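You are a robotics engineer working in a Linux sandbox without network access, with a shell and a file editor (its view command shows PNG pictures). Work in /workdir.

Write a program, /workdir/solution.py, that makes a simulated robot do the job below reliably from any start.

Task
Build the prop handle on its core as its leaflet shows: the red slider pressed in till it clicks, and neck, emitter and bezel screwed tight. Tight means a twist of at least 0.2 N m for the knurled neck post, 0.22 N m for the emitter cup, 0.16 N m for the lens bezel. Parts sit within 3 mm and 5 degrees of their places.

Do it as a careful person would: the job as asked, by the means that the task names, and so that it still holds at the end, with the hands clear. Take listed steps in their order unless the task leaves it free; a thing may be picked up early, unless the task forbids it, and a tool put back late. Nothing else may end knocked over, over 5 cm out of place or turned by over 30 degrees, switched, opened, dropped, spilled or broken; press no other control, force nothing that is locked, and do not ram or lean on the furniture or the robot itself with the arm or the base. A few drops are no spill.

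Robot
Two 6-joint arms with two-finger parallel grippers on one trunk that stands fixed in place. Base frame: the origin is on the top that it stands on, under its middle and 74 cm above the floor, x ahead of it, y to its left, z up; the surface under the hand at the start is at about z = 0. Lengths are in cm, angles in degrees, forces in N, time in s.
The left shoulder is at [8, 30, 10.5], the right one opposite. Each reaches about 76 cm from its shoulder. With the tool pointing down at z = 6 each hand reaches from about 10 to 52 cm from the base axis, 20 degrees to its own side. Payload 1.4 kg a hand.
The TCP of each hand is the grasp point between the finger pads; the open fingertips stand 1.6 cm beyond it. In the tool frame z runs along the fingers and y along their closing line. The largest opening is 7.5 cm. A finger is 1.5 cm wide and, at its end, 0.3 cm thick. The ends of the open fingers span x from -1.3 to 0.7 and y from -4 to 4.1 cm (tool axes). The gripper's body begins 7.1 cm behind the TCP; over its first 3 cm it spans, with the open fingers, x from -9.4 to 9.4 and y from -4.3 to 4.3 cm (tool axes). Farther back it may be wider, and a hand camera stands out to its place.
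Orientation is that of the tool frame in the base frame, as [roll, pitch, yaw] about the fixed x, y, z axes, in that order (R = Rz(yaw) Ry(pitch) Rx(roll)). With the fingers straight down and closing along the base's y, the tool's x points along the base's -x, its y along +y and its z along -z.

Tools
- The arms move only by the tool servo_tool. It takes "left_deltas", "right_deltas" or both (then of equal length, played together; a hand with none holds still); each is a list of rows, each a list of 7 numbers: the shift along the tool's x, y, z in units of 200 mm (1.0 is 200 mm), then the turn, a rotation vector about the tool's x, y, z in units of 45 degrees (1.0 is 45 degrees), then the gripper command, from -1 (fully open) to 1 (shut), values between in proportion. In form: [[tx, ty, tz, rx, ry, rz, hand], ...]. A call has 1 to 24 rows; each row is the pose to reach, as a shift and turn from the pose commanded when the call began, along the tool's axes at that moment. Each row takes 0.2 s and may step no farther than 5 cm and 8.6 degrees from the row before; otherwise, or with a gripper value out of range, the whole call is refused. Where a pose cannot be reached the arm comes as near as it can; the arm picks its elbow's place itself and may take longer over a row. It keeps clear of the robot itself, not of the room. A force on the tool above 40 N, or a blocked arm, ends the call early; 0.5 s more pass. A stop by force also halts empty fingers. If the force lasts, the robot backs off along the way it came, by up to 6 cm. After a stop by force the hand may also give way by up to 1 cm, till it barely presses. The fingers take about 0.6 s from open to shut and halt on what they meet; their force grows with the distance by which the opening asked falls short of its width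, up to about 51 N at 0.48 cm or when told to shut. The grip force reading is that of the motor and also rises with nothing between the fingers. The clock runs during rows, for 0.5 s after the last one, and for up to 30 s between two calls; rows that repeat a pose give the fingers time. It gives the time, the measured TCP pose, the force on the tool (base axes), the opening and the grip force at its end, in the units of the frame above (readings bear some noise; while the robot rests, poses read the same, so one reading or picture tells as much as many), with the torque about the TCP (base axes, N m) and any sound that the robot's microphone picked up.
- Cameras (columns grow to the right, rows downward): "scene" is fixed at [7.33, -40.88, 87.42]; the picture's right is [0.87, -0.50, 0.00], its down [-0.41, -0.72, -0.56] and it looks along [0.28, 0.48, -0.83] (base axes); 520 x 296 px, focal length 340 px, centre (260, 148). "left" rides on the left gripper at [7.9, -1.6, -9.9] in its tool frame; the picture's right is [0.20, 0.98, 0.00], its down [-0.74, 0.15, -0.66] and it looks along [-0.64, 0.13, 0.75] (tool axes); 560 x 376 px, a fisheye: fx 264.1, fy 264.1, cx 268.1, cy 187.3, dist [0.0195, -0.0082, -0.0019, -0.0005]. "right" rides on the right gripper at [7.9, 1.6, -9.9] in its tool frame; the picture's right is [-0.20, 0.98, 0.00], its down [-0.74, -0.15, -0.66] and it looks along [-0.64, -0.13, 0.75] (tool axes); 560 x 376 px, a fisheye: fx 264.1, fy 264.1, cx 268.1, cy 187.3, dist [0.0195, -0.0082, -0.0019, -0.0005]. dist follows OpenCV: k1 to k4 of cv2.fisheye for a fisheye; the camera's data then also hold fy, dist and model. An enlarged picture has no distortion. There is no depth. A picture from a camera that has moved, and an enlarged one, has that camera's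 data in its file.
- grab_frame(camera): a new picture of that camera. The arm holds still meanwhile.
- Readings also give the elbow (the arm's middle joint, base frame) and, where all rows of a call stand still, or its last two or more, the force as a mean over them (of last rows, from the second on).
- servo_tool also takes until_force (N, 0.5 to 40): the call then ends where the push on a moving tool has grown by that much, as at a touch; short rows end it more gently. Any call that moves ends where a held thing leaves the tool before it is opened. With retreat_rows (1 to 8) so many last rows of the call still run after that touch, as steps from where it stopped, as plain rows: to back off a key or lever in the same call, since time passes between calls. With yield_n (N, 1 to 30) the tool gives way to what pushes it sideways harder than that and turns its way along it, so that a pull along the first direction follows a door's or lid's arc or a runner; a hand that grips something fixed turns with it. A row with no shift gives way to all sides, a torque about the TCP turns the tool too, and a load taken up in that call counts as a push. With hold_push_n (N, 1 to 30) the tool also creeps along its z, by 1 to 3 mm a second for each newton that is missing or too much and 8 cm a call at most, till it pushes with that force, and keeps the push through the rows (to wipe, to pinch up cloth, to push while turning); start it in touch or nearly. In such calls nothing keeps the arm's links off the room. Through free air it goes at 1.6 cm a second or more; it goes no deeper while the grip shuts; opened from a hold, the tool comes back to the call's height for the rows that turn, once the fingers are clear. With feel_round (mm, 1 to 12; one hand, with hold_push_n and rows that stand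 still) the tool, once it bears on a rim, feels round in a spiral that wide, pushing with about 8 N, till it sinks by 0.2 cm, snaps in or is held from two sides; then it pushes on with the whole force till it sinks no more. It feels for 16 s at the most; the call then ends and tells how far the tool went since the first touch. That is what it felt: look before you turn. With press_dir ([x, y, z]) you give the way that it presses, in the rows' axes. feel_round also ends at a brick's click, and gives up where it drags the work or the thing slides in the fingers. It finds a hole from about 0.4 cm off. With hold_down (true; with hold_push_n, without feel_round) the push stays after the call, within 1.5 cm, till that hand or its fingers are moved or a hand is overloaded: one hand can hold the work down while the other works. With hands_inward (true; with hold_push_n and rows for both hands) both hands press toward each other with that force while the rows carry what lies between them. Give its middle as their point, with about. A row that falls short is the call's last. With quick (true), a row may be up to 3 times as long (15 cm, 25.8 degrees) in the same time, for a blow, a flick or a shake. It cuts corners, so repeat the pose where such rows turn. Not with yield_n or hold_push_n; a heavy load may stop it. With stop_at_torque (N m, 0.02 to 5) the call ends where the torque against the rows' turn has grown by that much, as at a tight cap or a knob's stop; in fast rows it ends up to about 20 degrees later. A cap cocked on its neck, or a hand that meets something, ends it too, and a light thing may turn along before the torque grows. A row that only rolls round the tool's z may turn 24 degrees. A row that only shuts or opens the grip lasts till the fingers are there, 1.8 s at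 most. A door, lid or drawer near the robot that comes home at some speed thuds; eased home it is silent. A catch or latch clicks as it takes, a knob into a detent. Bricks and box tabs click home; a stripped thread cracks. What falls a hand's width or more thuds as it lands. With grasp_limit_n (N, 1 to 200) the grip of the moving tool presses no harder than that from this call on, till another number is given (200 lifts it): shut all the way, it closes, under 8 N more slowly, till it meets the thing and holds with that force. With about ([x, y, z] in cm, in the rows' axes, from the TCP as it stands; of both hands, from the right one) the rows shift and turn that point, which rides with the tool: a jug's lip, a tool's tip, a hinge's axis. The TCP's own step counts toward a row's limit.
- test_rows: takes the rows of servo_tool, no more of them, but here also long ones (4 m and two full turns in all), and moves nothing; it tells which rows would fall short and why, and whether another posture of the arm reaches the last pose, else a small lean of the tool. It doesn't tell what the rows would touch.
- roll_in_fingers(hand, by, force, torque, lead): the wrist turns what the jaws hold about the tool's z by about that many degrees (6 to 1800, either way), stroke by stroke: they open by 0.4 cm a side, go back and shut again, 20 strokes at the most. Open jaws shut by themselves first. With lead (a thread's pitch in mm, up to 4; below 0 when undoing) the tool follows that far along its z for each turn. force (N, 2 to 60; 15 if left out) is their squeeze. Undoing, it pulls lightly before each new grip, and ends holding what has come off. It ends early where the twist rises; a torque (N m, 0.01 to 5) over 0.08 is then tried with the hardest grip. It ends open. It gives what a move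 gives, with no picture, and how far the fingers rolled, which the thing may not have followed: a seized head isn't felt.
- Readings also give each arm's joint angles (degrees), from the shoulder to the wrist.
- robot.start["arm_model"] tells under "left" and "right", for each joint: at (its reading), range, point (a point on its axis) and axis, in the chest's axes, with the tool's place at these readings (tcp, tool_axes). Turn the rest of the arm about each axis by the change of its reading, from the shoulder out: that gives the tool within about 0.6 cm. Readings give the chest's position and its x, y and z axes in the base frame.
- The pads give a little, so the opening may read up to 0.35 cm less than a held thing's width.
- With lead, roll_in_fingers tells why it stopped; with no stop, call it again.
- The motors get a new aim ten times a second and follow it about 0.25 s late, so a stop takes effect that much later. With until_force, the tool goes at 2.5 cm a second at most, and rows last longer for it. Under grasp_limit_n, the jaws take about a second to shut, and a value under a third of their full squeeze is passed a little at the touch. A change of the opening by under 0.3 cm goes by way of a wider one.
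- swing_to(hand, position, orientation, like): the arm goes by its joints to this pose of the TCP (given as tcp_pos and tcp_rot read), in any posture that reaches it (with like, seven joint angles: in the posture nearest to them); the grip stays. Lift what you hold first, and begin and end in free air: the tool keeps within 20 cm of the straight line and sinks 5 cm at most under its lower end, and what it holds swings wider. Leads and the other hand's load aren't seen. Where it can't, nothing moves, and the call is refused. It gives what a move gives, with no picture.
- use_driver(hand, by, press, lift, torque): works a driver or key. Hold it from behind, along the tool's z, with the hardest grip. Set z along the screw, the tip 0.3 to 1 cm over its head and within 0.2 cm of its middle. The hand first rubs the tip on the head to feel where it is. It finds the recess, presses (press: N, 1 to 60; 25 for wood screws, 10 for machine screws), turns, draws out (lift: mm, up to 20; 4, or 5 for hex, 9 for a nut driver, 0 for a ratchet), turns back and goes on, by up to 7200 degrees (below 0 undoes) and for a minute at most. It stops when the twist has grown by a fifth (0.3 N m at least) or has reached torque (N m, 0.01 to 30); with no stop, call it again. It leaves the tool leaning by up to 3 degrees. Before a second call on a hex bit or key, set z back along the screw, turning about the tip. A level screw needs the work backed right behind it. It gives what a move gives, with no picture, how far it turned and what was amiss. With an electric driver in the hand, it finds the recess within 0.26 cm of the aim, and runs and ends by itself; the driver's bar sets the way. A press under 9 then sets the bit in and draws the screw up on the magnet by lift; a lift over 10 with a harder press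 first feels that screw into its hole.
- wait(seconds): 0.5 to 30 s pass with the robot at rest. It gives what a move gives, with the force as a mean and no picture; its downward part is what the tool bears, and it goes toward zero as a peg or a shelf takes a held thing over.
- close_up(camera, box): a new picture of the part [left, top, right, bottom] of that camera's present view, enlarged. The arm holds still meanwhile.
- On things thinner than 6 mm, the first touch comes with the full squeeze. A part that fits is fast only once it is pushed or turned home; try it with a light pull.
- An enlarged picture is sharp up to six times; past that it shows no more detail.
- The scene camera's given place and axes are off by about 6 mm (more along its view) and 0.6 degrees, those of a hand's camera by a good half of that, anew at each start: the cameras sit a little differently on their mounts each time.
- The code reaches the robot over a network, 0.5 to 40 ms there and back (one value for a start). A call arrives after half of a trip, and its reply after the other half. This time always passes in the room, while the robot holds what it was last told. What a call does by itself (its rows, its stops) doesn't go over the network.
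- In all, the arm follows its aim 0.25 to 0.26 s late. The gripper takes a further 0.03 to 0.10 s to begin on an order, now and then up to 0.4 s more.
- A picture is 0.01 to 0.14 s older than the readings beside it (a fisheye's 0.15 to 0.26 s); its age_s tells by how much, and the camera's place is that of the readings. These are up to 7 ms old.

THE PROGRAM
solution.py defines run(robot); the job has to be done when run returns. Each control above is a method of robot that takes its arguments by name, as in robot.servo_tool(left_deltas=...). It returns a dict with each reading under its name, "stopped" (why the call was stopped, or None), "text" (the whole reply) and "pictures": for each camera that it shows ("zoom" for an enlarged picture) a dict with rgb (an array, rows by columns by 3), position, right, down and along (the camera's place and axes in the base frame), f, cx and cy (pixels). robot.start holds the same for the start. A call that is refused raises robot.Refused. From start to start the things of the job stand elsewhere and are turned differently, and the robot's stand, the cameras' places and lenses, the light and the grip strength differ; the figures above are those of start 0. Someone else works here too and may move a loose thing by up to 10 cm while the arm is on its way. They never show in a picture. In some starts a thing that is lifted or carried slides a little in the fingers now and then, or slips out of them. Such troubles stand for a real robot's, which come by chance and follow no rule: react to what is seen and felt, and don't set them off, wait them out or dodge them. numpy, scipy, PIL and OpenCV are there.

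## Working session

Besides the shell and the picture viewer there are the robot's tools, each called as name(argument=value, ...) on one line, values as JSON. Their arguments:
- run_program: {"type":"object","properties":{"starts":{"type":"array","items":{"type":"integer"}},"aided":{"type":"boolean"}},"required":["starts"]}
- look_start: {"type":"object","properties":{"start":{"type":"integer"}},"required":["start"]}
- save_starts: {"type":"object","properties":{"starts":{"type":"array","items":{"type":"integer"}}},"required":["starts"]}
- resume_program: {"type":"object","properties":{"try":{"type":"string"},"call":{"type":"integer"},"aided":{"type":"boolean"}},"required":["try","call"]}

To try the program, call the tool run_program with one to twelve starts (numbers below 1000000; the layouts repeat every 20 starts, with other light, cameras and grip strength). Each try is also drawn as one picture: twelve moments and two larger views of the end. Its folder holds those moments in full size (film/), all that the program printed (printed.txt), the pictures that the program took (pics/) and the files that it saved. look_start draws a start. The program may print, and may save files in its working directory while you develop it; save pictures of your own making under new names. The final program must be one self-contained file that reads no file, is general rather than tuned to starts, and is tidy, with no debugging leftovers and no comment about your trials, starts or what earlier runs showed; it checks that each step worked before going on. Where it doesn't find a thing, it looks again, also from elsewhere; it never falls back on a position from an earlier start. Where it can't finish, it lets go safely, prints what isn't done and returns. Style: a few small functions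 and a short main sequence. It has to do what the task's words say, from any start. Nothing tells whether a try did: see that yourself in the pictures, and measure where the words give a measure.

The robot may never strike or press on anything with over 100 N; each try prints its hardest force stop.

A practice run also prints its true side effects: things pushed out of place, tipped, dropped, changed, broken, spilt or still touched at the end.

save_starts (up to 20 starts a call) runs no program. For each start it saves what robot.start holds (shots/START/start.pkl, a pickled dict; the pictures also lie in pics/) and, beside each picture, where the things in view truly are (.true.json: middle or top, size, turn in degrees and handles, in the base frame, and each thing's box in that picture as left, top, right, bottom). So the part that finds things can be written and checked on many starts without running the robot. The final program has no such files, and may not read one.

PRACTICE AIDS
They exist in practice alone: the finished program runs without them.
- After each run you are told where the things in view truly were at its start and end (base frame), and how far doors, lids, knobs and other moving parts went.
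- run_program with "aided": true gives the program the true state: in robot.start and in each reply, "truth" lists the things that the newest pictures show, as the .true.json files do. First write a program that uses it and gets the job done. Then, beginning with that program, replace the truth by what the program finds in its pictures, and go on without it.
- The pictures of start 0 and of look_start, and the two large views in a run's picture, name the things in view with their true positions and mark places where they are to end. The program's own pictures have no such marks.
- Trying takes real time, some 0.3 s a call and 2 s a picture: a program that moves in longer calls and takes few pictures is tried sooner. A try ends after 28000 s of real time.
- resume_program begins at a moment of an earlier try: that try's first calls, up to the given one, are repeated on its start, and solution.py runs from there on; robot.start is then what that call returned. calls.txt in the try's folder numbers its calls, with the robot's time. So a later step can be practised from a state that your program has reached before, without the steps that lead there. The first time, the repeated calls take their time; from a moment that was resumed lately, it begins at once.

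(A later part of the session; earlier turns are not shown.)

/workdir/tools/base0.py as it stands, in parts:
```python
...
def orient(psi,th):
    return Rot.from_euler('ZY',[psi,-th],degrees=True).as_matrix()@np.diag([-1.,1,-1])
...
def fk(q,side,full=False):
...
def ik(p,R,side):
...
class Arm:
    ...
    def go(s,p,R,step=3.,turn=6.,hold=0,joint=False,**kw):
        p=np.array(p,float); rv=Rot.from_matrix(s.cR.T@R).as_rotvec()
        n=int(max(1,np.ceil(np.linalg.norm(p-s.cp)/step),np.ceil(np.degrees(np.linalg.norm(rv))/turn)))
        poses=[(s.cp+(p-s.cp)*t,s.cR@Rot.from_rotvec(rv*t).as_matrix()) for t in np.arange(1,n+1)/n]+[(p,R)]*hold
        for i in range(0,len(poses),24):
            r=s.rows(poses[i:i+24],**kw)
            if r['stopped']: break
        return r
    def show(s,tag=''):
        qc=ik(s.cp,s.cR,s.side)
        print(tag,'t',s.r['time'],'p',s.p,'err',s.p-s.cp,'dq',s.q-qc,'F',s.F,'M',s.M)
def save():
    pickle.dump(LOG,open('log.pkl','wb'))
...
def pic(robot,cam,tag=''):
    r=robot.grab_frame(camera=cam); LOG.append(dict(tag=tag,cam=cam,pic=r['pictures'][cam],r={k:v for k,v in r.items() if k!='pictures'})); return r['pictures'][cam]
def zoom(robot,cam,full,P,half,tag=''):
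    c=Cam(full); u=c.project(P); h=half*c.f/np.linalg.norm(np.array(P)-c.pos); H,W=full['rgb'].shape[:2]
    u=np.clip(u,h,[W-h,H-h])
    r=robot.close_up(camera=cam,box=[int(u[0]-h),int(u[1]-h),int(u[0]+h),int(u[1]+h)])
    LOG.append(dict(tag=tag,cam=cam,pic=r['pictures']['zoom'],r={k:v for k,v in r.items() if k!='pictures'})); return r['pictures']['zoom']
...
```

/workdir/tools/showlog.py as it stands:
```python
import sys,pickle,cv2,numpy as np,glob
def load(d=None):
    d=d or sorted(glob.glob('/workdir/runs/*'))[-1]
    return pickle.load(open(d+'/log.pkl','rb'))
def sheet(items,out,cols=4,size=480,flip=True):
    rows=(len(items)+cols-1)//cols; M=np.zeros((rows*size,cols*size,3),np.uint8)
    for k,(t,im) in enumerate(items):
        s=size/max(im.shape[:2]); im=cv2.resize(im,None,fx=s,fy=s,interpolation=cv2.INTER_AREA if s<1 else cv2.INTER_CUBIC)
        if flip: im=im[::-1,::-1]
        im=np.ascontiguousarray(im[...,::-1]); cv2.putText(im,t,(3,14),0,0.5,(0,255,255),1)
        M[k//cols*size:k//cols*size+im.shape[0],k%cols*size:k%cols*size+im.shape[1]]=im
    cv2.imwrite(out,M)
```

View /workdir/start0/pics/000_scene.png

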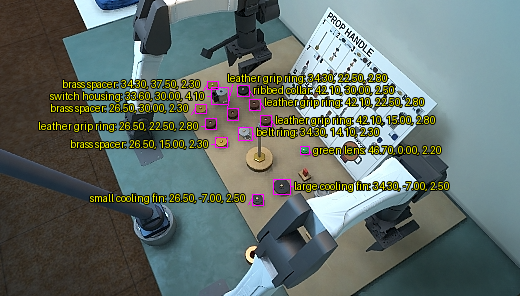

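View /workdir/v/leaflet.png

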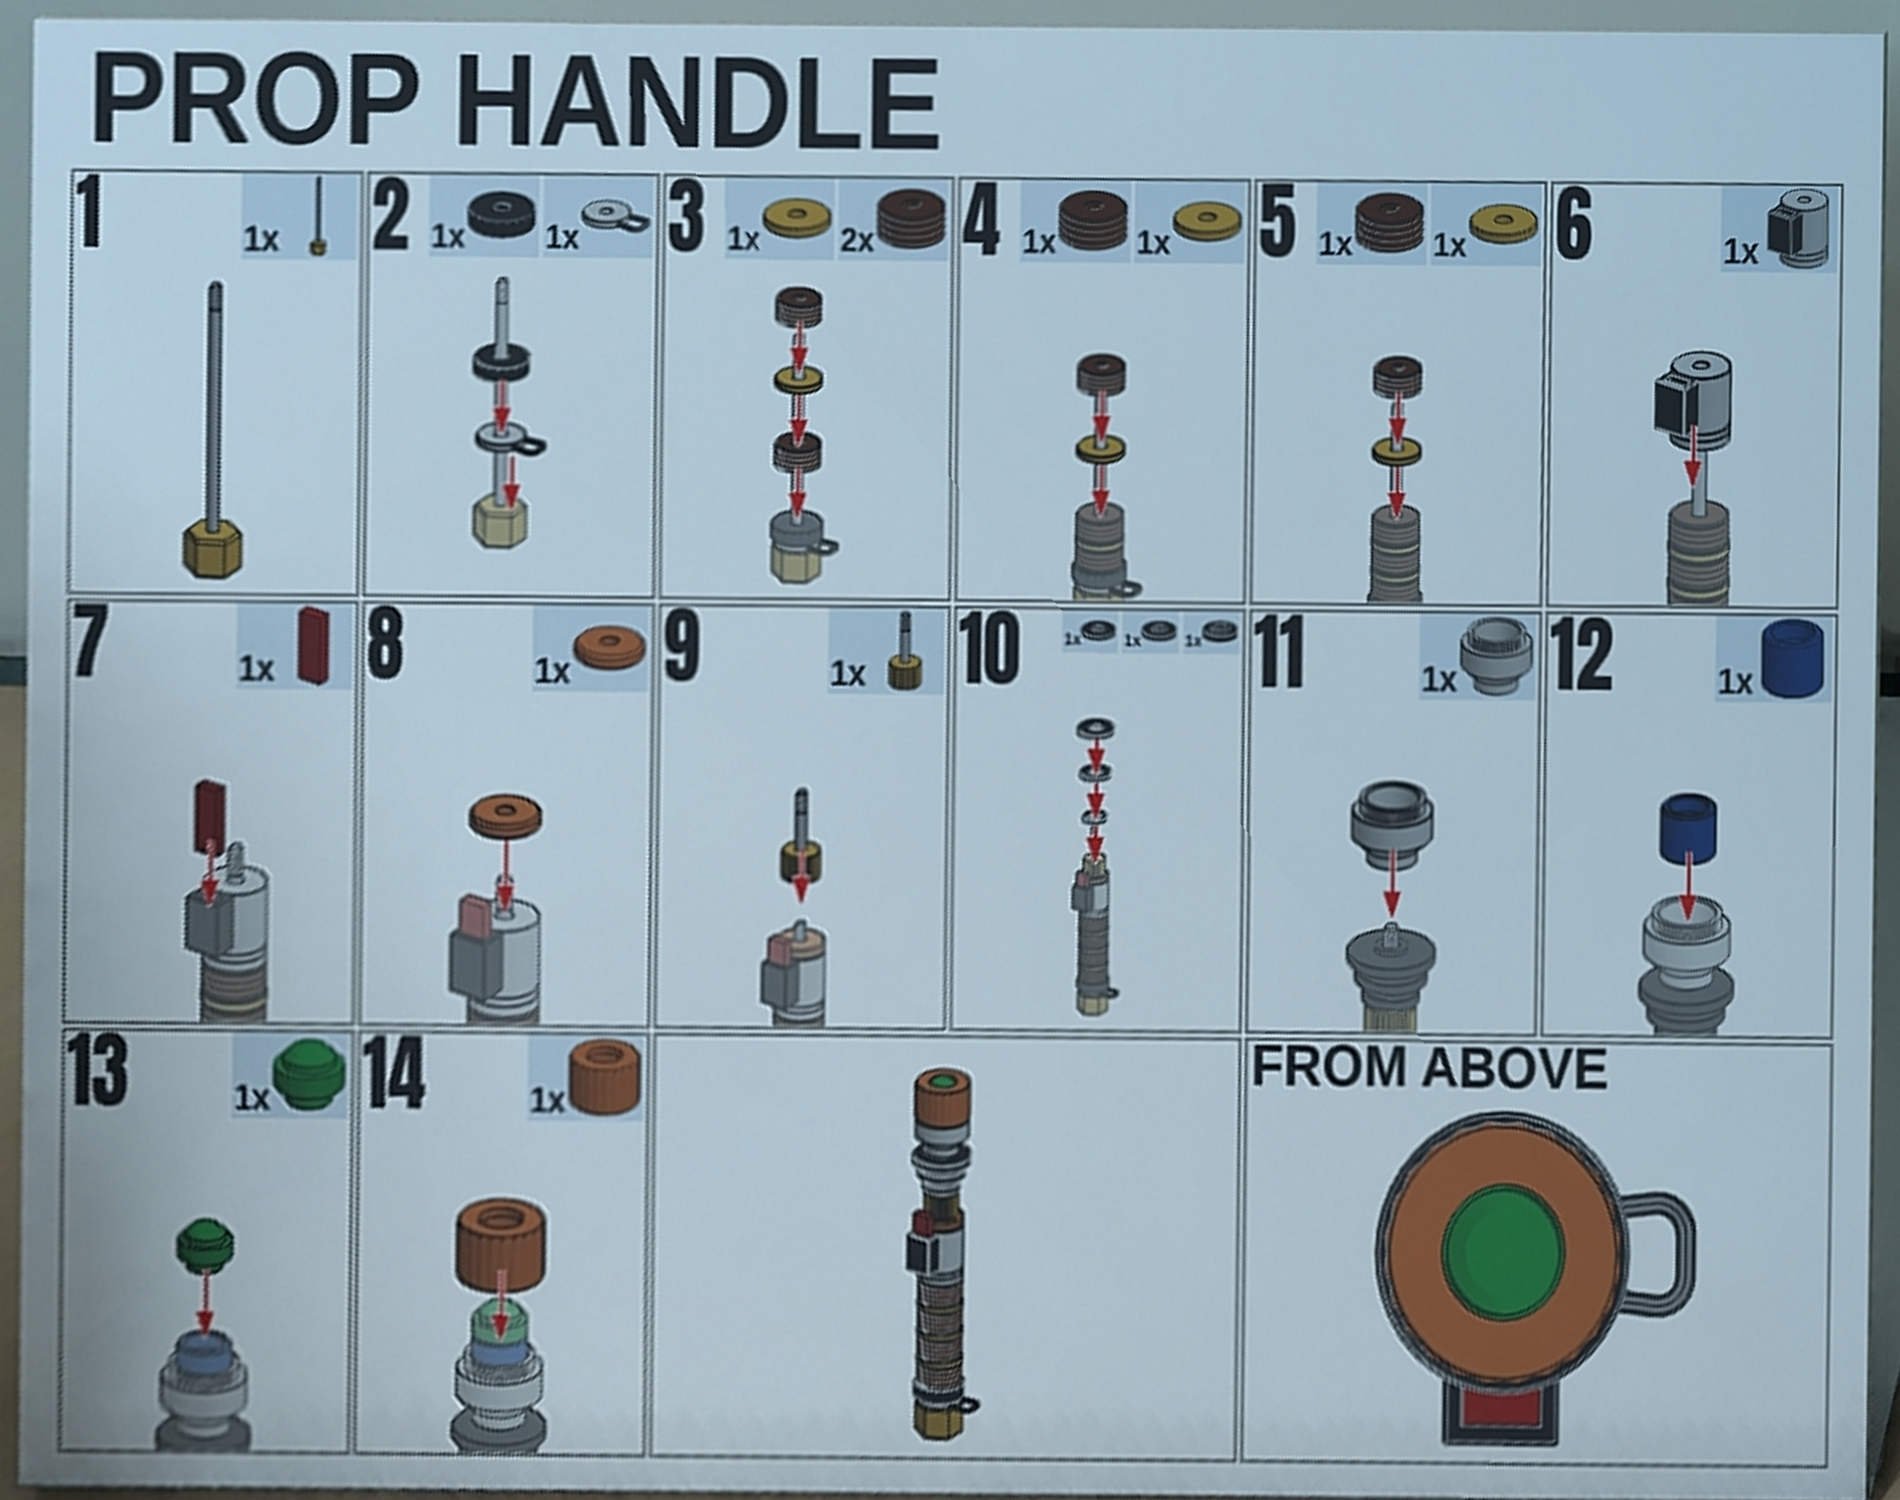

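View /workdir/start0/pics/000_left.png

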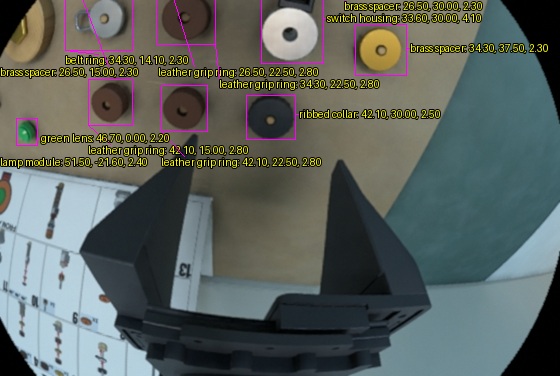

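```bash
cd /workdir; ls runs/008_start0 runs/008_start0/film; cat solution.py | tail -40; ls shots/0 shots/0/pics; cat shots/0/pics/000_scene.true.json | head -50
```

```text
runs/008_start0:
calls.txt
film
film.png
log.pkl
pics
printed.txt
solution.py

runs/008_start0/film:
00_0s.png
01_11s.png
02_23s.png
03_34s.png
04_45s.png
05_59s.png
06_65s.png
07_77s.png
08_88s.png
09_100s.png
10_113s.png
11_124s.png
class Cam:
    def __init__(s,pic):
        s.rgb=pic.get('rgb'); s.pos=np.array(pic['position'],float)
        s.R=Rot.from_matrix(np.array([pic['right'],pic['down'],pic['along']]).T).as_matrix()
        s.f=pic['f']; s.c=np.array([pic['cx'],pic['cy']]); s.k=pic.get('dist')
    def project(s,P):
        v=(np.asarray(P,float)-s.pos)@s.R
        if s.k is None: return v[...,:2]/v[...,2:]*s.f+s.c
        r=np.linalg.norm(v[...,:2],axis=-1,keepdims=True)+1e-12; t=np.arctan2(r,v[...,2:])
        return v[...,:2]/r*t*(1+s.k[0]*t**2+s.k[1]*t**4+s.k[2]*t**6+s.k[3]*t**8)*s.f+s.c
def pic(robot,cam,tag=''):
    r=robot.grab_frame(camera=cam); LOG.append(dict(tag=tag,cam=cam,pic=r['pictures'][cam],r={k:v for k,v in r.items() if k!='pictures'})); return r['pictures'][cam]
def zoom(robot,cam,full,P,half,tag=''):
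    c=Cam(full); u=c.project(P); h=half*c.f/np.linalg.norm(np.array(P)-c.pos); H,W=full['rgb'].shape[:2]
    u=np.clip(u,h,[W-h,H-h])
    r=robot.close_up(camera=cam,box=[int(u[0]-h),int(u[1]-h),int(u[0]+h),int(u[1]+h)])
    LOG.append(dict(tag=tag,cam=cam,pic=r['pictures']['zoom'],r={k:v for k,v in r.items() if k!='pictures'})); return r['pictures']['zoom']
def campose(arm,eye,psi,th):
    R=orient(psi,th); return np.array(eye)-R@[7.9,-1.6*arm.side,-9.9],R
def run(robot):
    rng=np.random.default_rng(1)
    for name,s in (('left',1),('right',-1)):
        A=Arm(robot,name)
        A.go([30,28*s,16],orient(-10*s,20))
        n=0
        while n<30:
            p=np.array([rng.uniform(22,38),4+s*rng.uniform(12,32),rng.uniform(12,24)]); psi=-s*rng.uniform(-30,70); th=rng.uniform(-10,45)
            R=orient(psi,th); q=ik(p,R,s)
            if q is None or min((q-LO).min(),(HI-q).min(),q[2]-35)<5: continue
            eye=p+R@[7.9,-1.6*s,-9.9]; w=p-R@[4.4,0,16.6]
            if abs(eye[1]-4)<7 or abs(w[1]-4)<12 or w[1]<-42 or eye[1]<-45: continue
            look=R@[-.64,.13*s,.75]; cnt=0
            for x in (26.5,34.3,42.1):
                for y in (-22.6,-14.8,-7,15,22.5,30):
                    d=np.array([x,y,2.5])-eye; v=d@R@np.array([[-.2*-s,.98,0],[-.74,.15*s,-.66],[-.64,.13*s,.75]]).T
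                    cnt+= v[2]>0 and abs(np.arctan2(v[1],np.hypot(v[0],v[2])))<.6 and abs(np.arctan2(v[0],v[2]))<.85
            if cnt<8: continue
            n+=1; A.go(p,R); pic(robot,name,'cal')
        A.go([30,28*s,16],orient(-10*s,20))
    save()
shots/0:
pics
start.pkl

shots/0/pics:
000_left.json
000_left.png
000_left.true.json
000_right.json
000_right.png
000_right.true.json
000_scene.json
000_scene.png
000_scene.true.json
{"time_s": 0.0, "things": [{"name": "belt ring", "centre": [34.3, 14.1, 2.3], "size": [5.3, 3.3, 0.5], "yaw": -90.0, "tilt": 0, "foot_top_z": [2.0, 2.5], "box": [238, 127, 252, 140]}, {"name": "ribbed collar", "centre": [42.1, 30.0, 2.5], "size": [4.0, 3.8, 1.0], "yaw": -90.0, "tilt": 0, "foot_top_z": [2.0, 3.0], "box": [237, 85, 249, 96]}, {"name": "leather grip ring", "centre": [26.5, 22.5, 2.8], "size": [3.5, 3.3, 1.6], "yaw": -90.0, "tilt": 0, "foot_top_z": [2.0, 3.6], "box": [205, 118, 216, 129]}, {"name": "brass spacer", "centre": [34.3, 37.5, 2.3], "size": [3.6, 3.4, 0.5], "yaw": -90.0, "tilt": 0, "foot_top_z": [2.0, 2.5], "box": [207, 81, 218, 89]}, {"name": "leather grip ring", "centre": [42.1, 15.0, 2.8], "size": [3.5, 3.3, 1.6], "yaw": -90.0, "tilt": 0, "foot_top_z": [2.0, 3.6], "box": [260, 115, 271, 126]}, {"name": "brass spacer", "centre": [26.5, 30.0, 2.3], "size": [3.6, 3.4, 0.5], "yaw": -90.0, "tilt": 0, "foot_top_z": [2.0, 2.5], "box": [195, 104, 206, 113]}, {"name": "leather grip ring", "centre": [34.3, 22.5, 2.8], "size": [3.5, 3.3, 1.6], "yaw": -90.0, "tilt": 0, "foot_top_z": [2.0, 3.6], "box": [227, 108, 238, 120]}, {"name": "brass spacer", "centre": [26.5, 15.0, 2.3], "size": [3.6, 3.4, 0.5], "yaw": -90.0, "tilt": 0, "foot_top_z": [2.0, 2.5], "box": [215, 137, 227, 147]}, {"name": "leather grip ring", "centre": [42.1, 22.5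, 2.8], "size": [3.5, 3.3, 1.6], "yaw": -90.0, "tilt": 0, "foot_top_z": [2.0, 3.6], "box": [249, 99, 260, 110]}, {"name": "switch housing", "centre": [33.6, 30.0, 4.1], "size": [3.5, 4.8, 4.2], "yaw": -90.0, "tilt": 0, "foot_top_z": [2.0, 6.2], "box": [211, 87, 228, 104]}, {"name": "copper ring", "centre": [26.5, -22.6, 2.4], "size": [3.5, 3.3, 0.7], "yaw": -90.0, "tilt": 0, "foot_top_z": [2.0, 2.7]}, {"name": "small cooling fin", "centre": [26.5, -7.0, 2.5], "size": [3.0, 3.0, 1.0], "yaw": -90.0, "tilt": 0, "foot_top_z": [2.0, 3.0], "box": [252, 194, 263, 205]}, {"name": "medium cooling fin", "centre": [42.1, -22.6, 2.5], "size": [3.8, 3.8, 1.0], "yaw": -90.0, "tilt": 0, "foot_top_z": [2.0, 3.0]}, {"name": "large cooling fin", "centre": [34.3, -7.0, 2.5], "size": [4.6, 4.6, 1.0], "yaw": -90.0, "tilt": 0, "foot_top_z": [2.0, 3.0], "box": [273, 179, 290, 194]}, {"name": "lamp module", "centre": [51.5, -21.6, 2.4], "size": [2.7, 2.7, 2.3], "yaw": 124.0, "tilt": 0, "foot_top_z": [1.2, 3.5]}, {"name": "green lens", "centre": [46.7, 0.0, 2.2], "size": [2.7, 2.7, 2.0], "yaw": 127.0, "tilt": 0, "foot_top_z": [1.2, 3.3], "box": [300, 146, 309, 154]}]}
```

```bash
cd /workdir; export OMP_NUM_THREADS=1 OPENBLAS_NUM_THREADS=1; cat > /tmp/f.py <<'E'
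import sys,pickle; sys.path.insert(0,'tools')
from base0 import *
from showlog import load
from scipy.optimize import least_squares
def rotv(v): return Rot.from_rotvec(v).as_matrix()
def grav(q,s):
    p,R,pts,ax=fk(q,s,True)
    com=[(1,(pts[1]+pts[2])/2,1.5),(2,(pts[2]+pts[3])/2,1.0),(3,(pts[3]+pts[4])/2,.45),(4,pts[4]+R@[0,0,2],.4),(5,p+R@[-3.5,0,-9],.7)]
    return np.array([sum(ax[j]@np.cross(c-pts[j],[0,0,-9.81*m])/100 for k,c,m in com if k>=j) for j in range(6)])
for d in ('008_start0','008_start4'):
  D=pickle.load(open(f'/tmp/{d}.pkl','rb')); L=load('runs/'+d)
  for name,s in (('left',1),('right',-1)):
    E=[e for e in D if e[0]==name]
    Q=[];Tc=[];B=[];TAU=[];DQ=[]
    cur=None; play={w:np.zeros(6) for w in (.3,1,3)}
    for e in L:
        if e.get('arm')==name:
            if cur is not None:
                rv=Rot.from_matrix(cur[1].T@e['cR']).as_rotvec(); qs=[ik(cur[0]+(e['cp']-cur[0])*t,cur[1]@rotv(rv*t),s) for t in np.linspace(0,1,30)]
                for a,b in zip(qs,qs[1:]):
                    if a is None or b is None: continue
                    for w in play: play[w]=np.clip(play[w]+(b-a)/w,-1,1)
            cur=(e['cp'],e['cR']); last=e
        elif e.get('cam')==name:
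            B.append({w:play[w].copy() for w in play})
    for e in E:
        p=np.array(e[1][name+'_tcp_pos']); R=Rot.from_euler('xyz',e[1][name+'_tcp_rot'],degrees=True).as_matrix(); Q.append(ik(p,R,s)); Tc.append((R.T@(e[2]-p),R.T@e[3]))
        _,_,pts,ax=fk(Q[-1],s,True); F=np.array(e[1][name+'_contact_force']); M=np.array(e[1][name+'_moment'])
        TAU.append([ax[j]@(M+np.cross((p-pts[j])/100,F)) for j in range(6)])
    TAU=np.array(TAU)
    cp=np.mean([t[0] for t in Tc],0); cR=Rot.from_matrix([t[1] for t in Tc]).mean().as_matrix()
    G=[grav(q,s) for q in Q]
    print(d,name,'corr tau/dir',[round(np.corrcoef(TAU[:,j],[b[1][j] for b in B])[0,1],2) for j in range(6)],TAU.std(0))
    def res(x,mode,raw=False):
        o=[]
        for e,q,g,b,tau in zip(E,Q,G,B,TAU):
            dq=x[:6]+x[12:18]*g
            if mode in (.3,1,3): dq=dq+x[18:24]*b[mode]
            if mode=='tau': dq=dq+x[18:24]*tau/TAU.std(0)
            if mode=='both': dq=dq+x[18:24]*b[1]+x[24:30]*tau/TAU.std(0)
            p,R=fk(q+dq,s); r=np.r_[p+R@(cp+x[6:9])-e[4],Rot.from_matrix(R@rotv(np.radians(x[9:12]))@cR@e[5].T).as_rotvec(degrees=True)]
            o.append(r)
        if raw: return np.array(o)
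        return np.r_[np.ravel(o)/.1,x[6:12]/.4,x/5]
    for mode in (0,.3,1,3,'tau','both'):
        r=least_squares(res,np.zeros(30),args=(mode,),loss='soft_l1'); o=res(r.x,mode,True)
        print(mode,'mad',np.median(np.abs(o),0)*1.48,'x',r.x[:6],r.x[12:18],r.x[18:24],r.x[24:] if mode=='both' else '')
E
python3 /tmp/f.py
```

```text
008_start0 left corr tau/dir [np.float64(-0.56), np.float64(0.05), np.float64(-0.7), np.float64(0.21), np.float64(0.22), np.float64(-0.57)] [0.12 0.15 0.39 0.25 0.08 0.05]
0 mad [0.18 0.32 0.23 0.61 0.57 1.61] x [-0.54 -1.52 -5.18  0.62 -1.72 -3.46] [0.   0.   1.09 1.21 5.88 0.48] [0. 0. 0. 0. 0. 0.] 
0.3 mad [0.16 0.25 0.15 0.55 0.33 0.53] x [-0.31 -1.12 -3.07  0.53 -1.34 -3.55] [0.   0.06 0.6  0.86 2.8  0.26] [-0.2  -0.35 -0.19 -0.48 -0.43 -1.25] 
1 mad [0.15 0.22 0.16 0.51 0.45 0.46] x [-0.28 -1.16 -3.07  0.39 -1.23 -3.53] [-0.    0.06  0.63  0.86  2.    0.08] [-0.23 -0.36 -0.15 -0.45 -0.63 -1.3 ] 
3 mad [0.17 0.25 0.17 0.32 0.43 0.55] x [-0.39 -1.16 -1.06  0.58 -1.32 -3.62] [0.   0.06 0.25 0.74 1.75 0.02] [-0.2  -0.42 -0.21 -0.6  -0.7  -1.21] 
tau mad [0.25 0.32 0.23 0.56 0.45 1.07] x [-0.44 -1.39 -5.63  0.38 -1.65 -3.81] [ 0.   -0.03  1.17  1.33  5.64  0.34] [ 0.06 -0.17  0.26 -0.35  0.12  0.75] 
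both mad [0.16 0.23 0.14 0.51 0.46 0.39] x [-0.29 -1.35 -2.56  0.15 -1.29 -3.49] [-0.    0.09  0.56  1.02  2.05  0.09] [-0.29 -0.38 -0.04 -0.38 -0.59 -1.38] [-0.1  -0.23  0.32 -0.13  0.07 -0.11]
008_start0 right corr tau/dir [np.float64(0.13), np.float64(0.5), np.float64(-0.73), np.float64(0.15), np.float64(0.05), np.float64(-0.32)] [0.14 0.22 0.44 0.28 0.1  0.05]
0 mad [0.11 0.17 0.21 0.39 0.24 0.57] x [ 0.08 -1.13 -1.2   0.69  1.19  0.92] [0.   0.1  0.25 0.6  1.56 0.45] [0. 0. 0. 0. 0. 0.] 
0.3 mad [0.17 0.15 0.19 0.26 0.25 0.45] x [ 0.1  -0.89 -1.89  0.38  1.39  0.84] [-0.    0.11  0.42  0.12  0.52  0.17] [-0.24 -0.16 -0.08 -0.27 -0.13 -0.33] 
1 mad [0.15 0.13 0.17 0.28 0.21 0.45] x [ 0.13 -0.78 -1.19  0.36  1.19  0.85] [0.   0.07 0.29 0.25 0.8  0.18] [-0.24 -0.11 -0.07 -0.27 -0.12 -0.33] 
3 mad [0.15 0.13 0.18 0.25 0.21 0.4 ] x [ 0.18 -0.97  0.57  0.24  1.16  0.91] [ 0.    0.11 -0.01  0.38  0.47  0.14] [-0.23 -0.18 -0.14 -0.27 -0.17 -0.36] 
tau mad [0.12 0.15 0.24 0.33 0.31 0.5 ] x [ 0.11 -1.2  -1.75  0.64  1.12  0.93] [0.   0.15 0.33 0.69 1.42 0.25] [-0.04 -0.13  0.03 -0.01 -0.08  0.22] 
both mad [0.13 0.11 0.18 0.24 0.19 0.36] x [ 0.21 -0.7  -2.    0.27  1.27  0.95] [0.   0.08 0.46 0.07 0.77 0.08] [-0.21 -0.09 -0.11 -0.31 -0.13 -0.32] [-0.   -0.21  0.15 -0.06 -0.05  0.14]
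008_start4 left corr tau/dir [np.float64(-0.12), np.float64(0.33), np.float64(-0.66), np.float64(0.2), np.float64(0.02), np.float64(-0.44)] [0.15 0.17 0.36 0.21 0.13 0.05]
0 mad [0.17 0.09 0.16 0.42 0.19 0.72] x [ 0.34 -2.72  1.11 -1.38  0.11  0.1 ] [-0.    0.09  0.02  1.14  4.53  0.73] [0. 0. 0. 0. 0. 0.] 
0.3 mad [0.11 0.1  0.12 0.31 0.21 0.22] x [ 0.32 -2.48  2.61 -1.61  0.23  0.2 ] [ 0.    0.07 -0.28  1.03  2.69  0.44] [-0.   -0.08 -0.06 -0.16 -0.15 -0.52] 
1 mad [0.11 0.12 0.14 0.35 0.22 0.23] x [ 0.32 -2.54  2.57 -1.68  0.26  0.19] [-0.    0.09 -0.28  1.14  2.69  0.45] [-0.02 -0.11 -0.05 -0.14 -0.16 -0.55] 
3 mad [0.1  0.13 0.1  0.33 0.3  0.2 ] x [ 0.29 -2.63  3.39 -1.62  0.29  0.17] [-0.    0.11 -0.42  0.9   2.31  0.46] [ 0.01 -0.16 -0.11 -0.25 -0.21 -0.53] 
tau mad [0.15 0.12 0.13 0.49 0.16 0.56] x [ 0.29 -2.66  0.81 -1.38  0.12  0.14] [-0.    0.08  0.05  1.11  4.14  0.77] [ 0.04 -0.05  0.12 -0.11 -0.04  0.22] 
both mad [0.1  0.12 0.15 0.39 0.25 0.18] x [ 0.32 -2.57  1.74 -1.61  0.24  0.17] [-0.    0.09 -0.13  1.01  3.01  0.39] [-0.02 -0.09  0.05 -0.16 -0.13 -0.57] [-0.   -0.05  0.21 -0.1   0.03 -0.04]
008_start4 right corr tau/dir [np.float64(0.12), np.float64(0.58), np.float64(-0.71), np.float64(0.13), np.float64(-0.2), np.float64(-0.56)] [0.14 0.15 0.43 0.28 0.09 0.04]
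0 mad [0.18 0.26 0.25 0.41 0.2  0.71] x [-1.61 -0.36  1.24  2.   -1.65  1.62] [ 0.    0.07 -0.35  1.7   2.14  0.3 ] [0. 0. 0. 0. 0. 0.] 
0.3 mad [0.11 0.29 0.19 0.43 0.25 0.5 ] x [-1.3   0.13 -0.91  1.55 -1.31  1.56] [ 0.   -0.01  0.15  0.69  0.33  0.08] [-0.37 -0.06 -0.22 -0.26 -0.26 -0.43] 
1 mad [0.1  0.27 0.21 0.43 0.35 0.29] x [-1.27  0.33 -0.43  1.62 -1.41  1.56] [-0.   -0.05  0.04  0.94  0.91  0.13] [-0.4  -0.04 -0.23 -0.3  -0.25 -0.4 ] 
3 mad [0.11 0.29 0.19 0.4  0.29 0.28] x [-1.21  0.28  0.01  1.66 -1.53  1.63] [ 0.   -0.04 -0.    1.02  1.53  0.04] [-0.4  -0.11 -0.39 -0.34 -0.29 -0.4 ] 
tau mad [0.16 0.27 0.28 0.37 0.28 0.6 ] x [-1.61  0.08  0.55  2.04 -1.56  1.46] [ 0.   -0.05 -0.23  1.6   2.66  0.03] [ 0.13  0.18 -0.05  0.02 -0.01  0.4 ] 
both mad [0.14 0.26 0.21 0.42 0.24 0.26] x [-1.34  0.41 -1.11  1.65 -1.42  1.53] [ 0.   -0.1   0.19  0.8   1.04  0.12] [-0.39 -0.08 -0.28 -0.34 -0.25 -0.26] [ 0.11  0.25 -0.2   0.12  0.01  0.17]
```

```bash
cd /workdir; cat tools/base0.py > solution.py; cat >> solution.py <<'E'
def run(robot):
    t0=time.time(); print('wall',t0)
    Lf=Arm(robot,'left'); Rt=Arm(robot,'right')
    Lf.go([28,30,16],orient(0,30)); Lf.go([26,22,14],orient(0,50))
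    Rt.go([26,-28,18],orient(0,30)); Rt.go([22,-15,18],orient(50,45)); Rt.go([20,2,15],orient(90,50))
    for g in (-1,0,1):
        Lf.grip=g; Lf.go(Lf.cp,Lf.cR,hold=4); Lf.show('L'); print(Lf.gap)
        f=pic(robot,'right','side'); zoom(robot,'right',f,[18,22,17],16,'side'); zoom(robot,'right',f,[25,22,15],6,'side')
        f=pic(robot,'left','own'); zoom(robot,'left',f,Lf.p,5.5,'own')
    f=pic(robot,'scene'); zoom(robot,'scene',f,[20,22,17],12,'scene')
    Lf.grip=-1; Lf.go([22,22,14],orient(-60,50)); f=pic(robot,'right','front'); zoom(robot,'right',f,[18,28,17],16,'front')
    Rt.show('R'); save(); print('wall',time.time(),time.time()-t0)
E
```

```text
(no output)
```

run_program(starts=[0,4,5])

```text
start 0: the program ran to its end; ended at 15 s after 28 calls; force stops 0; side effects: none; picture: runs/009_start0/film.png
truly, at the start (base frame, cm): belt ring middle [34.3, 14.1, 2.3], turned -90.0 degrees; ribbed collar middle [42.1, 30.0, 2.5], turned -90.0 degrees; leather grip ring middle [26.5, 22.5, 2.8], turned -90.0 degrees; brass spacer middle [34.3, 37.5, 2.3], turned -90.0 degrees; leather grip ring middle [42.1, 15.0, 2.8], turned -90.0 degrees; brass spacer middle [26.5, 30.0, 2.3], turned -90.0 degrees; leather grip ring middle [34.3, 22.5, 2.8], turned -90.0 degrees; brass spacer middle [26.5, 15.0, 2.3], turned -90.0 degrees; leather grip ring middle [42.1, 22.5, 2.8], turned -90.0 degrees; switch housing middle [33.6, 30.0, 4.1], turned -90.0 degrees; copper ring middle [26.5, -22.6, 2.4], turned -90.0 degrees; small cooling fin middle [26.5, -7.0, 2.5], turned -90.0 degrees; medium cooling fin middle [42.1, -22.6, 2.5], turned -90.0 degrees; large cooling fin middle [34.3, -7.0, 2.5], turned -90.0 degrees; lamp module middle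 [51.5, -21.6, 2.4], turned 124.0 degrees; green lens middle [46.7, 0.0, 2.2], turned 127.0 degrees
truly, at the end (base frame, cm): belt ring middle [34.3, 14.1, 2.3], turned -90.0 degrees; ribbed collar middle [42.1, 30.0, 2.5], turned -90.0 degrees; leather grip ring middle [26.5, 22.5, 2.8], turned -90.0 degrees; brass spacer middle [34.3, 37.5, 2.3], turned -90.0 degrees; leather grip ring middle [42.1, 15.0, 2.8], turned -90.0 degrees; brass spacer middle [26.5, 30.0, 2.3], turned -90.0 degrees; leather grip ring middle [34.3, 22.5, 2.8], turned -90.0 degrees; brass spacer middle [26.5, 15.0, 2.3], turned -90.0 degrees; leather grip ring middle [42.1, 22.5, 2.8], turned -90.0 degrees; switch housing middle [33.6, 30.0, 4.1], turned -90.0 degrees; copper ring middle [26.5, -22.6, 2.4], turned -90.0 degrees; small cooling fin middle [26.5, -7.0, 2.5], turned -90.0 degrees; medium cooling fin middle [42.1, -22.6, 2.5], turned -90.0 degrees; large cooling fin middle [34.3, -7.0, 2.5], turned -90.0 degrees; lamp module middle [51.5, -21.6, 2.4], turned 124.0 degrees; green lens middle [46.7, 0.0, 2.2], turned 127.0 degrees
wall 1797874756.1783693
L t 10.1 p [26.09 21.91 14.01] err [ 0.09 -0.09  0.01] dq [ 0.04  0.45 -0.2  -0.13  0.    0.02] F [ 0.8 -1.1  1.1] M [-0.02  0.01  0.  ]
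7.5
L t 12.0 p [26.09 21.91 14.01] err [ 0.09 -0.09  0.01] dq [-0.02  0.4  -0.17 -0.17 -0.11 -0.11] F [0.6 0.3 0.4] M [-0.01 -0.01 -0.03]
3.82
L t 13.8 p [26.09 21.91 14.01] err [ 0.09 -0.09  0.01] dq [-0.02  0.4  -0.17 -0.17 -0.11 -0.11] F [ 0.9  0.5 -0.7] M [0.03 0.01 0.  ]
0.0
R t 8.6 p [20.05  1.95 14.85] err [ 0.05 -0.05 -0.15] dq [-0.01 -0.03  0.32 -0.27  0.21 -0.02] F [-0.6 -0.2 -1.4] M [0.   0.01 0.01]
wall 1797874781.7335365 25.55516791343689

start 4: the program ran to its end; ended at 16 s after 28 calls; force stops 0; side effects: none; picture: runs/009_start4/film.png
truly, at the start (base frame, cm): belt ring middle [34.3, 14.1, 2.3], turned -90.0 degrees; ribbed collar middle [42.1, 30.0, 2.5], turned -90.0 degrees; leather grip ring middle [26.5, 22.5, 2.8], turned -90.0 degrees; brass spacer middle [34.3, 37.5, 2.3], turned -90.0 degrees; leather grip ring middle [42.1, 15.0, 2.8], turned -90.0 degrees; brass spacer middle [26.5, 30.0, 2.3], turned -90.0 degrees; leather grip ring middle [34.3, 22.5, 2.8], turned -90.0 degrees; brass spacer middle [26.5, 15.0, 2.3], turned -90.0 degrees; leather grip ring middle [42.1, 22.5, 2.8], turned -90.0 degrees; switch housing middle [33.6, 30.0, 4.1], turned -90.0 degrees; copper ring middle [26.5, -22.6, 2.4], turned -90.0 degrees; small cooling fin middle [26.5, -7.0, 2.5], turned -90.0 degrees; medium cooling fin middle [42.1, -22.6, 2.5], turned -90.0 degrees; large cooling fin middle [34.3, -7.0, 2.5], turned -90.0 degrees; lamp module middle [40.9, -29.2, 2.4], turned 138.0 degrees; green lens middle [39.8, 0.7, 2.2], turned -56.0 degrees
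truly, at the end (base frame, cm): belt ring middle [34.3, 14.1, 2.3], turned -90.0 degrees; ribbed collar middle [42.1, 30.0, 2.5], turned -90.0 degrees; leather grip ring middle [26.5, 22.5, 2.8], turned -90.0 degrees; brass spacer middle [34.3, 37.5, 2.3], turned -90.0 degrees; leather grip ring middle [42.1, 15.0, 2.8], turned -90.0 degrees; brass spacer middle [26.5, 30.0, 2.3], turned -90.0 degrees; leather grip ring middle [34.3, 22.5, 2.8], turned -90.0 degrees; brass spacer middle [26.5, 15.0, 2.3], turned -90.0 degrees; leather grip ring middle [42.1, 22.5, 2.8], turned -90.0 degrees; switch housing middle [33.6, 30.0, 4.1], turned -90.0 degrees; copper ring middle [26.5, -22.6, 2.4], turned -90.0 degrees; small cooling fin middle [26.5, -7.0, 2.5], turned -90.0 degrees; medium cooling fin middle [42.1, -22.6, 2.5], turned -90.0 degrees; large cooling fin middle [34.3, -7.0, 2.5], turned -90.0 degrees; lamp module middle [40.9, -29.2, 2.4], turned 138.0 degrees; green lens middle [39.8, 0.7, 2.2], turned -56.0 degrees
wall 1797874756.2133346
L t 10.5 p [25.95 22.03 14.12] err [-0.05  0.03  0.12] dq [-0.05  0.23 -0.52  0.6  -0.1  -0.07] F [ 0.7 -0.3  0.5] M [ 0.01 -0.01  0.01]
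7.49
L t 12.5 p [25.94 22.01 14.04] err [-0.06  0.01  0.04] dq [ 0.01  0.19 -0.32  0.46 -0.09  0.03] F [ 0.4  0.4 -0.6] M [-0.01  0.02 -0.04]
3.8
L t 14.6 p [25.96 22.01 14.13] err [-0.04  0.01  0.13] dq [-0.02  0.16 -0.46  0.51 -0.08  0.02] F [0.  0.3 0.5] M [0. 0. 0.]
0.0
R t 9.0 p [20.    1.91 14.96] err [ 0.   -0.09 -0.04] dq [-0.09 -0.   -0.04  0.29 -0.03 -0.03] F [-0.8 -1.1 -1.5] M [-0.01  0.01  0.  ]
wall 1797874781.2788682 25.065534353256226

start 5: the program ran to its end; ended at 16 s after 28 calls; force stops 0; side effects: none; picture: runs/009_start5/film.png
truly, at the start (base frame, cm): belt ring middle [34.3, 14.1, 2.3], turned -90.0 degrees; ribbed collar middle [42.1, 30.0, 2.5], turned -90.0 degrees; leather grip ring middle [26.5, 22.5, 2.8], turned -90.0 degrees; brass spacer middle [34.3, 37.5, 2.3], turned -90.0 degrees; leather grip ring middle [42.1, 15.0, 2.8], turned -90.0 degrees; brass spacer middle [26.5, 30.0, 2.3], turned -90.0 degrees; leather grip ring middle [34.3, 22.5, 2.8], turned -90.0 degrees; brass spacer middle [26.5, 15.0, 2.3], turned -90.0 degrees; leather grip ring middle [42.1, 22.5, 2.8], turned -90.0 degrees; switch housing middle [33.6, 30.0, 4.1], turned -90.0 degrees; copper ring middle [26.5, -22.6, 2.4], turned -90.0 degrees; small cooling fin middle [26.5, -7.0, 2.5], turned -90.0 degrees; medium cooling fin middle [42.1, -22.6, 2.5], turned -90.0 degrees; large cooling fin middle [34.3, -7.0, 2.5], turned -90.0 degrees; lamp module middle [35.0, -28.9, 2.4], turned -126.0 degrees; green lens middle [18.4, -19.1, 1.0], turned 48.0 degrees
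truly, at the end (base frame, cm): belt ring middle [34.3, 14.1, 2.3], turned -90.0 degrees; ribbed collar middle [42.1, 30.0, 2.5], turned -90.0 degrees; leather grip ring middle [26.5, 22.5, 2.8], turned -90.0 degrees; brass spacer middle [34.3, 37.5, 2.3], turned -90.0 degrees; leather grip ring middle [42.1, 15.0, 2.8], turned -90.0 degrees; brass spacer middle [26.5, 30.0, 2.3], turned -90.0 degrees; leather grip ring middle [34.3, 22.5, 2.8], turned -90.0 degrees; brass spacer middle [26.5, 15.0, 2.3], turned -90.0 degrees; leather grip ring middle [42.1, 22.5, 2.8], turned -90.0 degrees; switch housing middle [33.6, 30.0, 4.1], turned -90.0 degrees; copper ring middle [26.5, -22.6, 2.4], turned -90.0 degrees; small cooling fin middle [26.5, -7.0, 2.5], turned -90.0 degrees; medium cooling fin middle [42.1, -22.6, 2.5], turned -90.0 degrees; large cooling fin middle [34.3, -7.0, 2.5], turned -90.0 degrees; lamp module middle [35.0, -28.9, 2.4], turned -126.0 degrees; switch slider middle [42.1, -7.0, 3.0], turned -90.0 degrees
wall 1797874756.1993659
L t 10.3 p [25.89 22.1  14.05] err [-0.11  0.1   0.05] dq [-0.49 -0.31 -0.15  0.42 -0.75 -0.6 ] F [ 0.7  0.1 -0.4] M [ 0.01 -0.02 -0.01]
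7.49
L t 12.3 p [25.87 22.07 14.03] err [-0.13  0.07  0.03] dq [ 0.31 -0.35  0.04  0.37  0.32  0.03] F [ 0.7  0.2 -0.3] M [0.01 0.04 0.  ]
3.8
L t 14.4 p [25.92 22.12 14.08] err [-0.08  0.12  0.08] dq [ 0.03 -0.19 -0.16  0.45  0.17 -0.13] F [-0.1 -1.1 -0.7] M [ 0.   -0.02  0.  ]
0.0
R t 8.8 p [19.98  1.98 14.96] err [-0.02 -0.02 -0.04] dq [ 0.08 -0.04  0.07 -0.02  0.22  0.24] F [-0.7 -1.3 -0.4] M [0.   0.01 0.  ]
wall 1797874781.3045917 25.10522723197937
```

```bash
cd /workdir; python3 - <<'E'
import sys; sys.path.insert(0,'tools')
from showlog import *
L=[e for e in load('runs/009_start0') if 'pic' in e]
for i,e in enumerate(L): print(i,e['tag'],e['cam'],e['pic']['rgb'].shape,round(e['pic']['f']))
sheet([(str(i),L[i]['pic']['rgb']) for i in (1,2,12,4,9,14,18,16,0)],'v/a.png',3,560)
E
```

```text
0 side right (376, 560, 3) 264
1 side right (560, 560, 3) 448
2 side right (560, 560, 3) 1510
3 own left (376, 560, 3) 264
4 own left (560, 560, 3) 576
5 side right (376, 560, 3) 264
6 side right (560, 560, 3) 446
7 side right (560, 560, 3) 1510
8 own left (376, 560, 3) 264
9 own left (560, 560, 3) 576
10 side right (376, 560, 3) 264
11 side right (560, 560, 3) 446
12 side right (560, 560, 3) 1510
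13 own left (376, 560, 3) 264
14 own left (560, 560, 3) 576
15  scene (296, 520, 3) 340
16 scene scene (296, 520, 3) 1169
17 front right (376, 560, 3) 264
18 front right (560, 560, 3) 567
```

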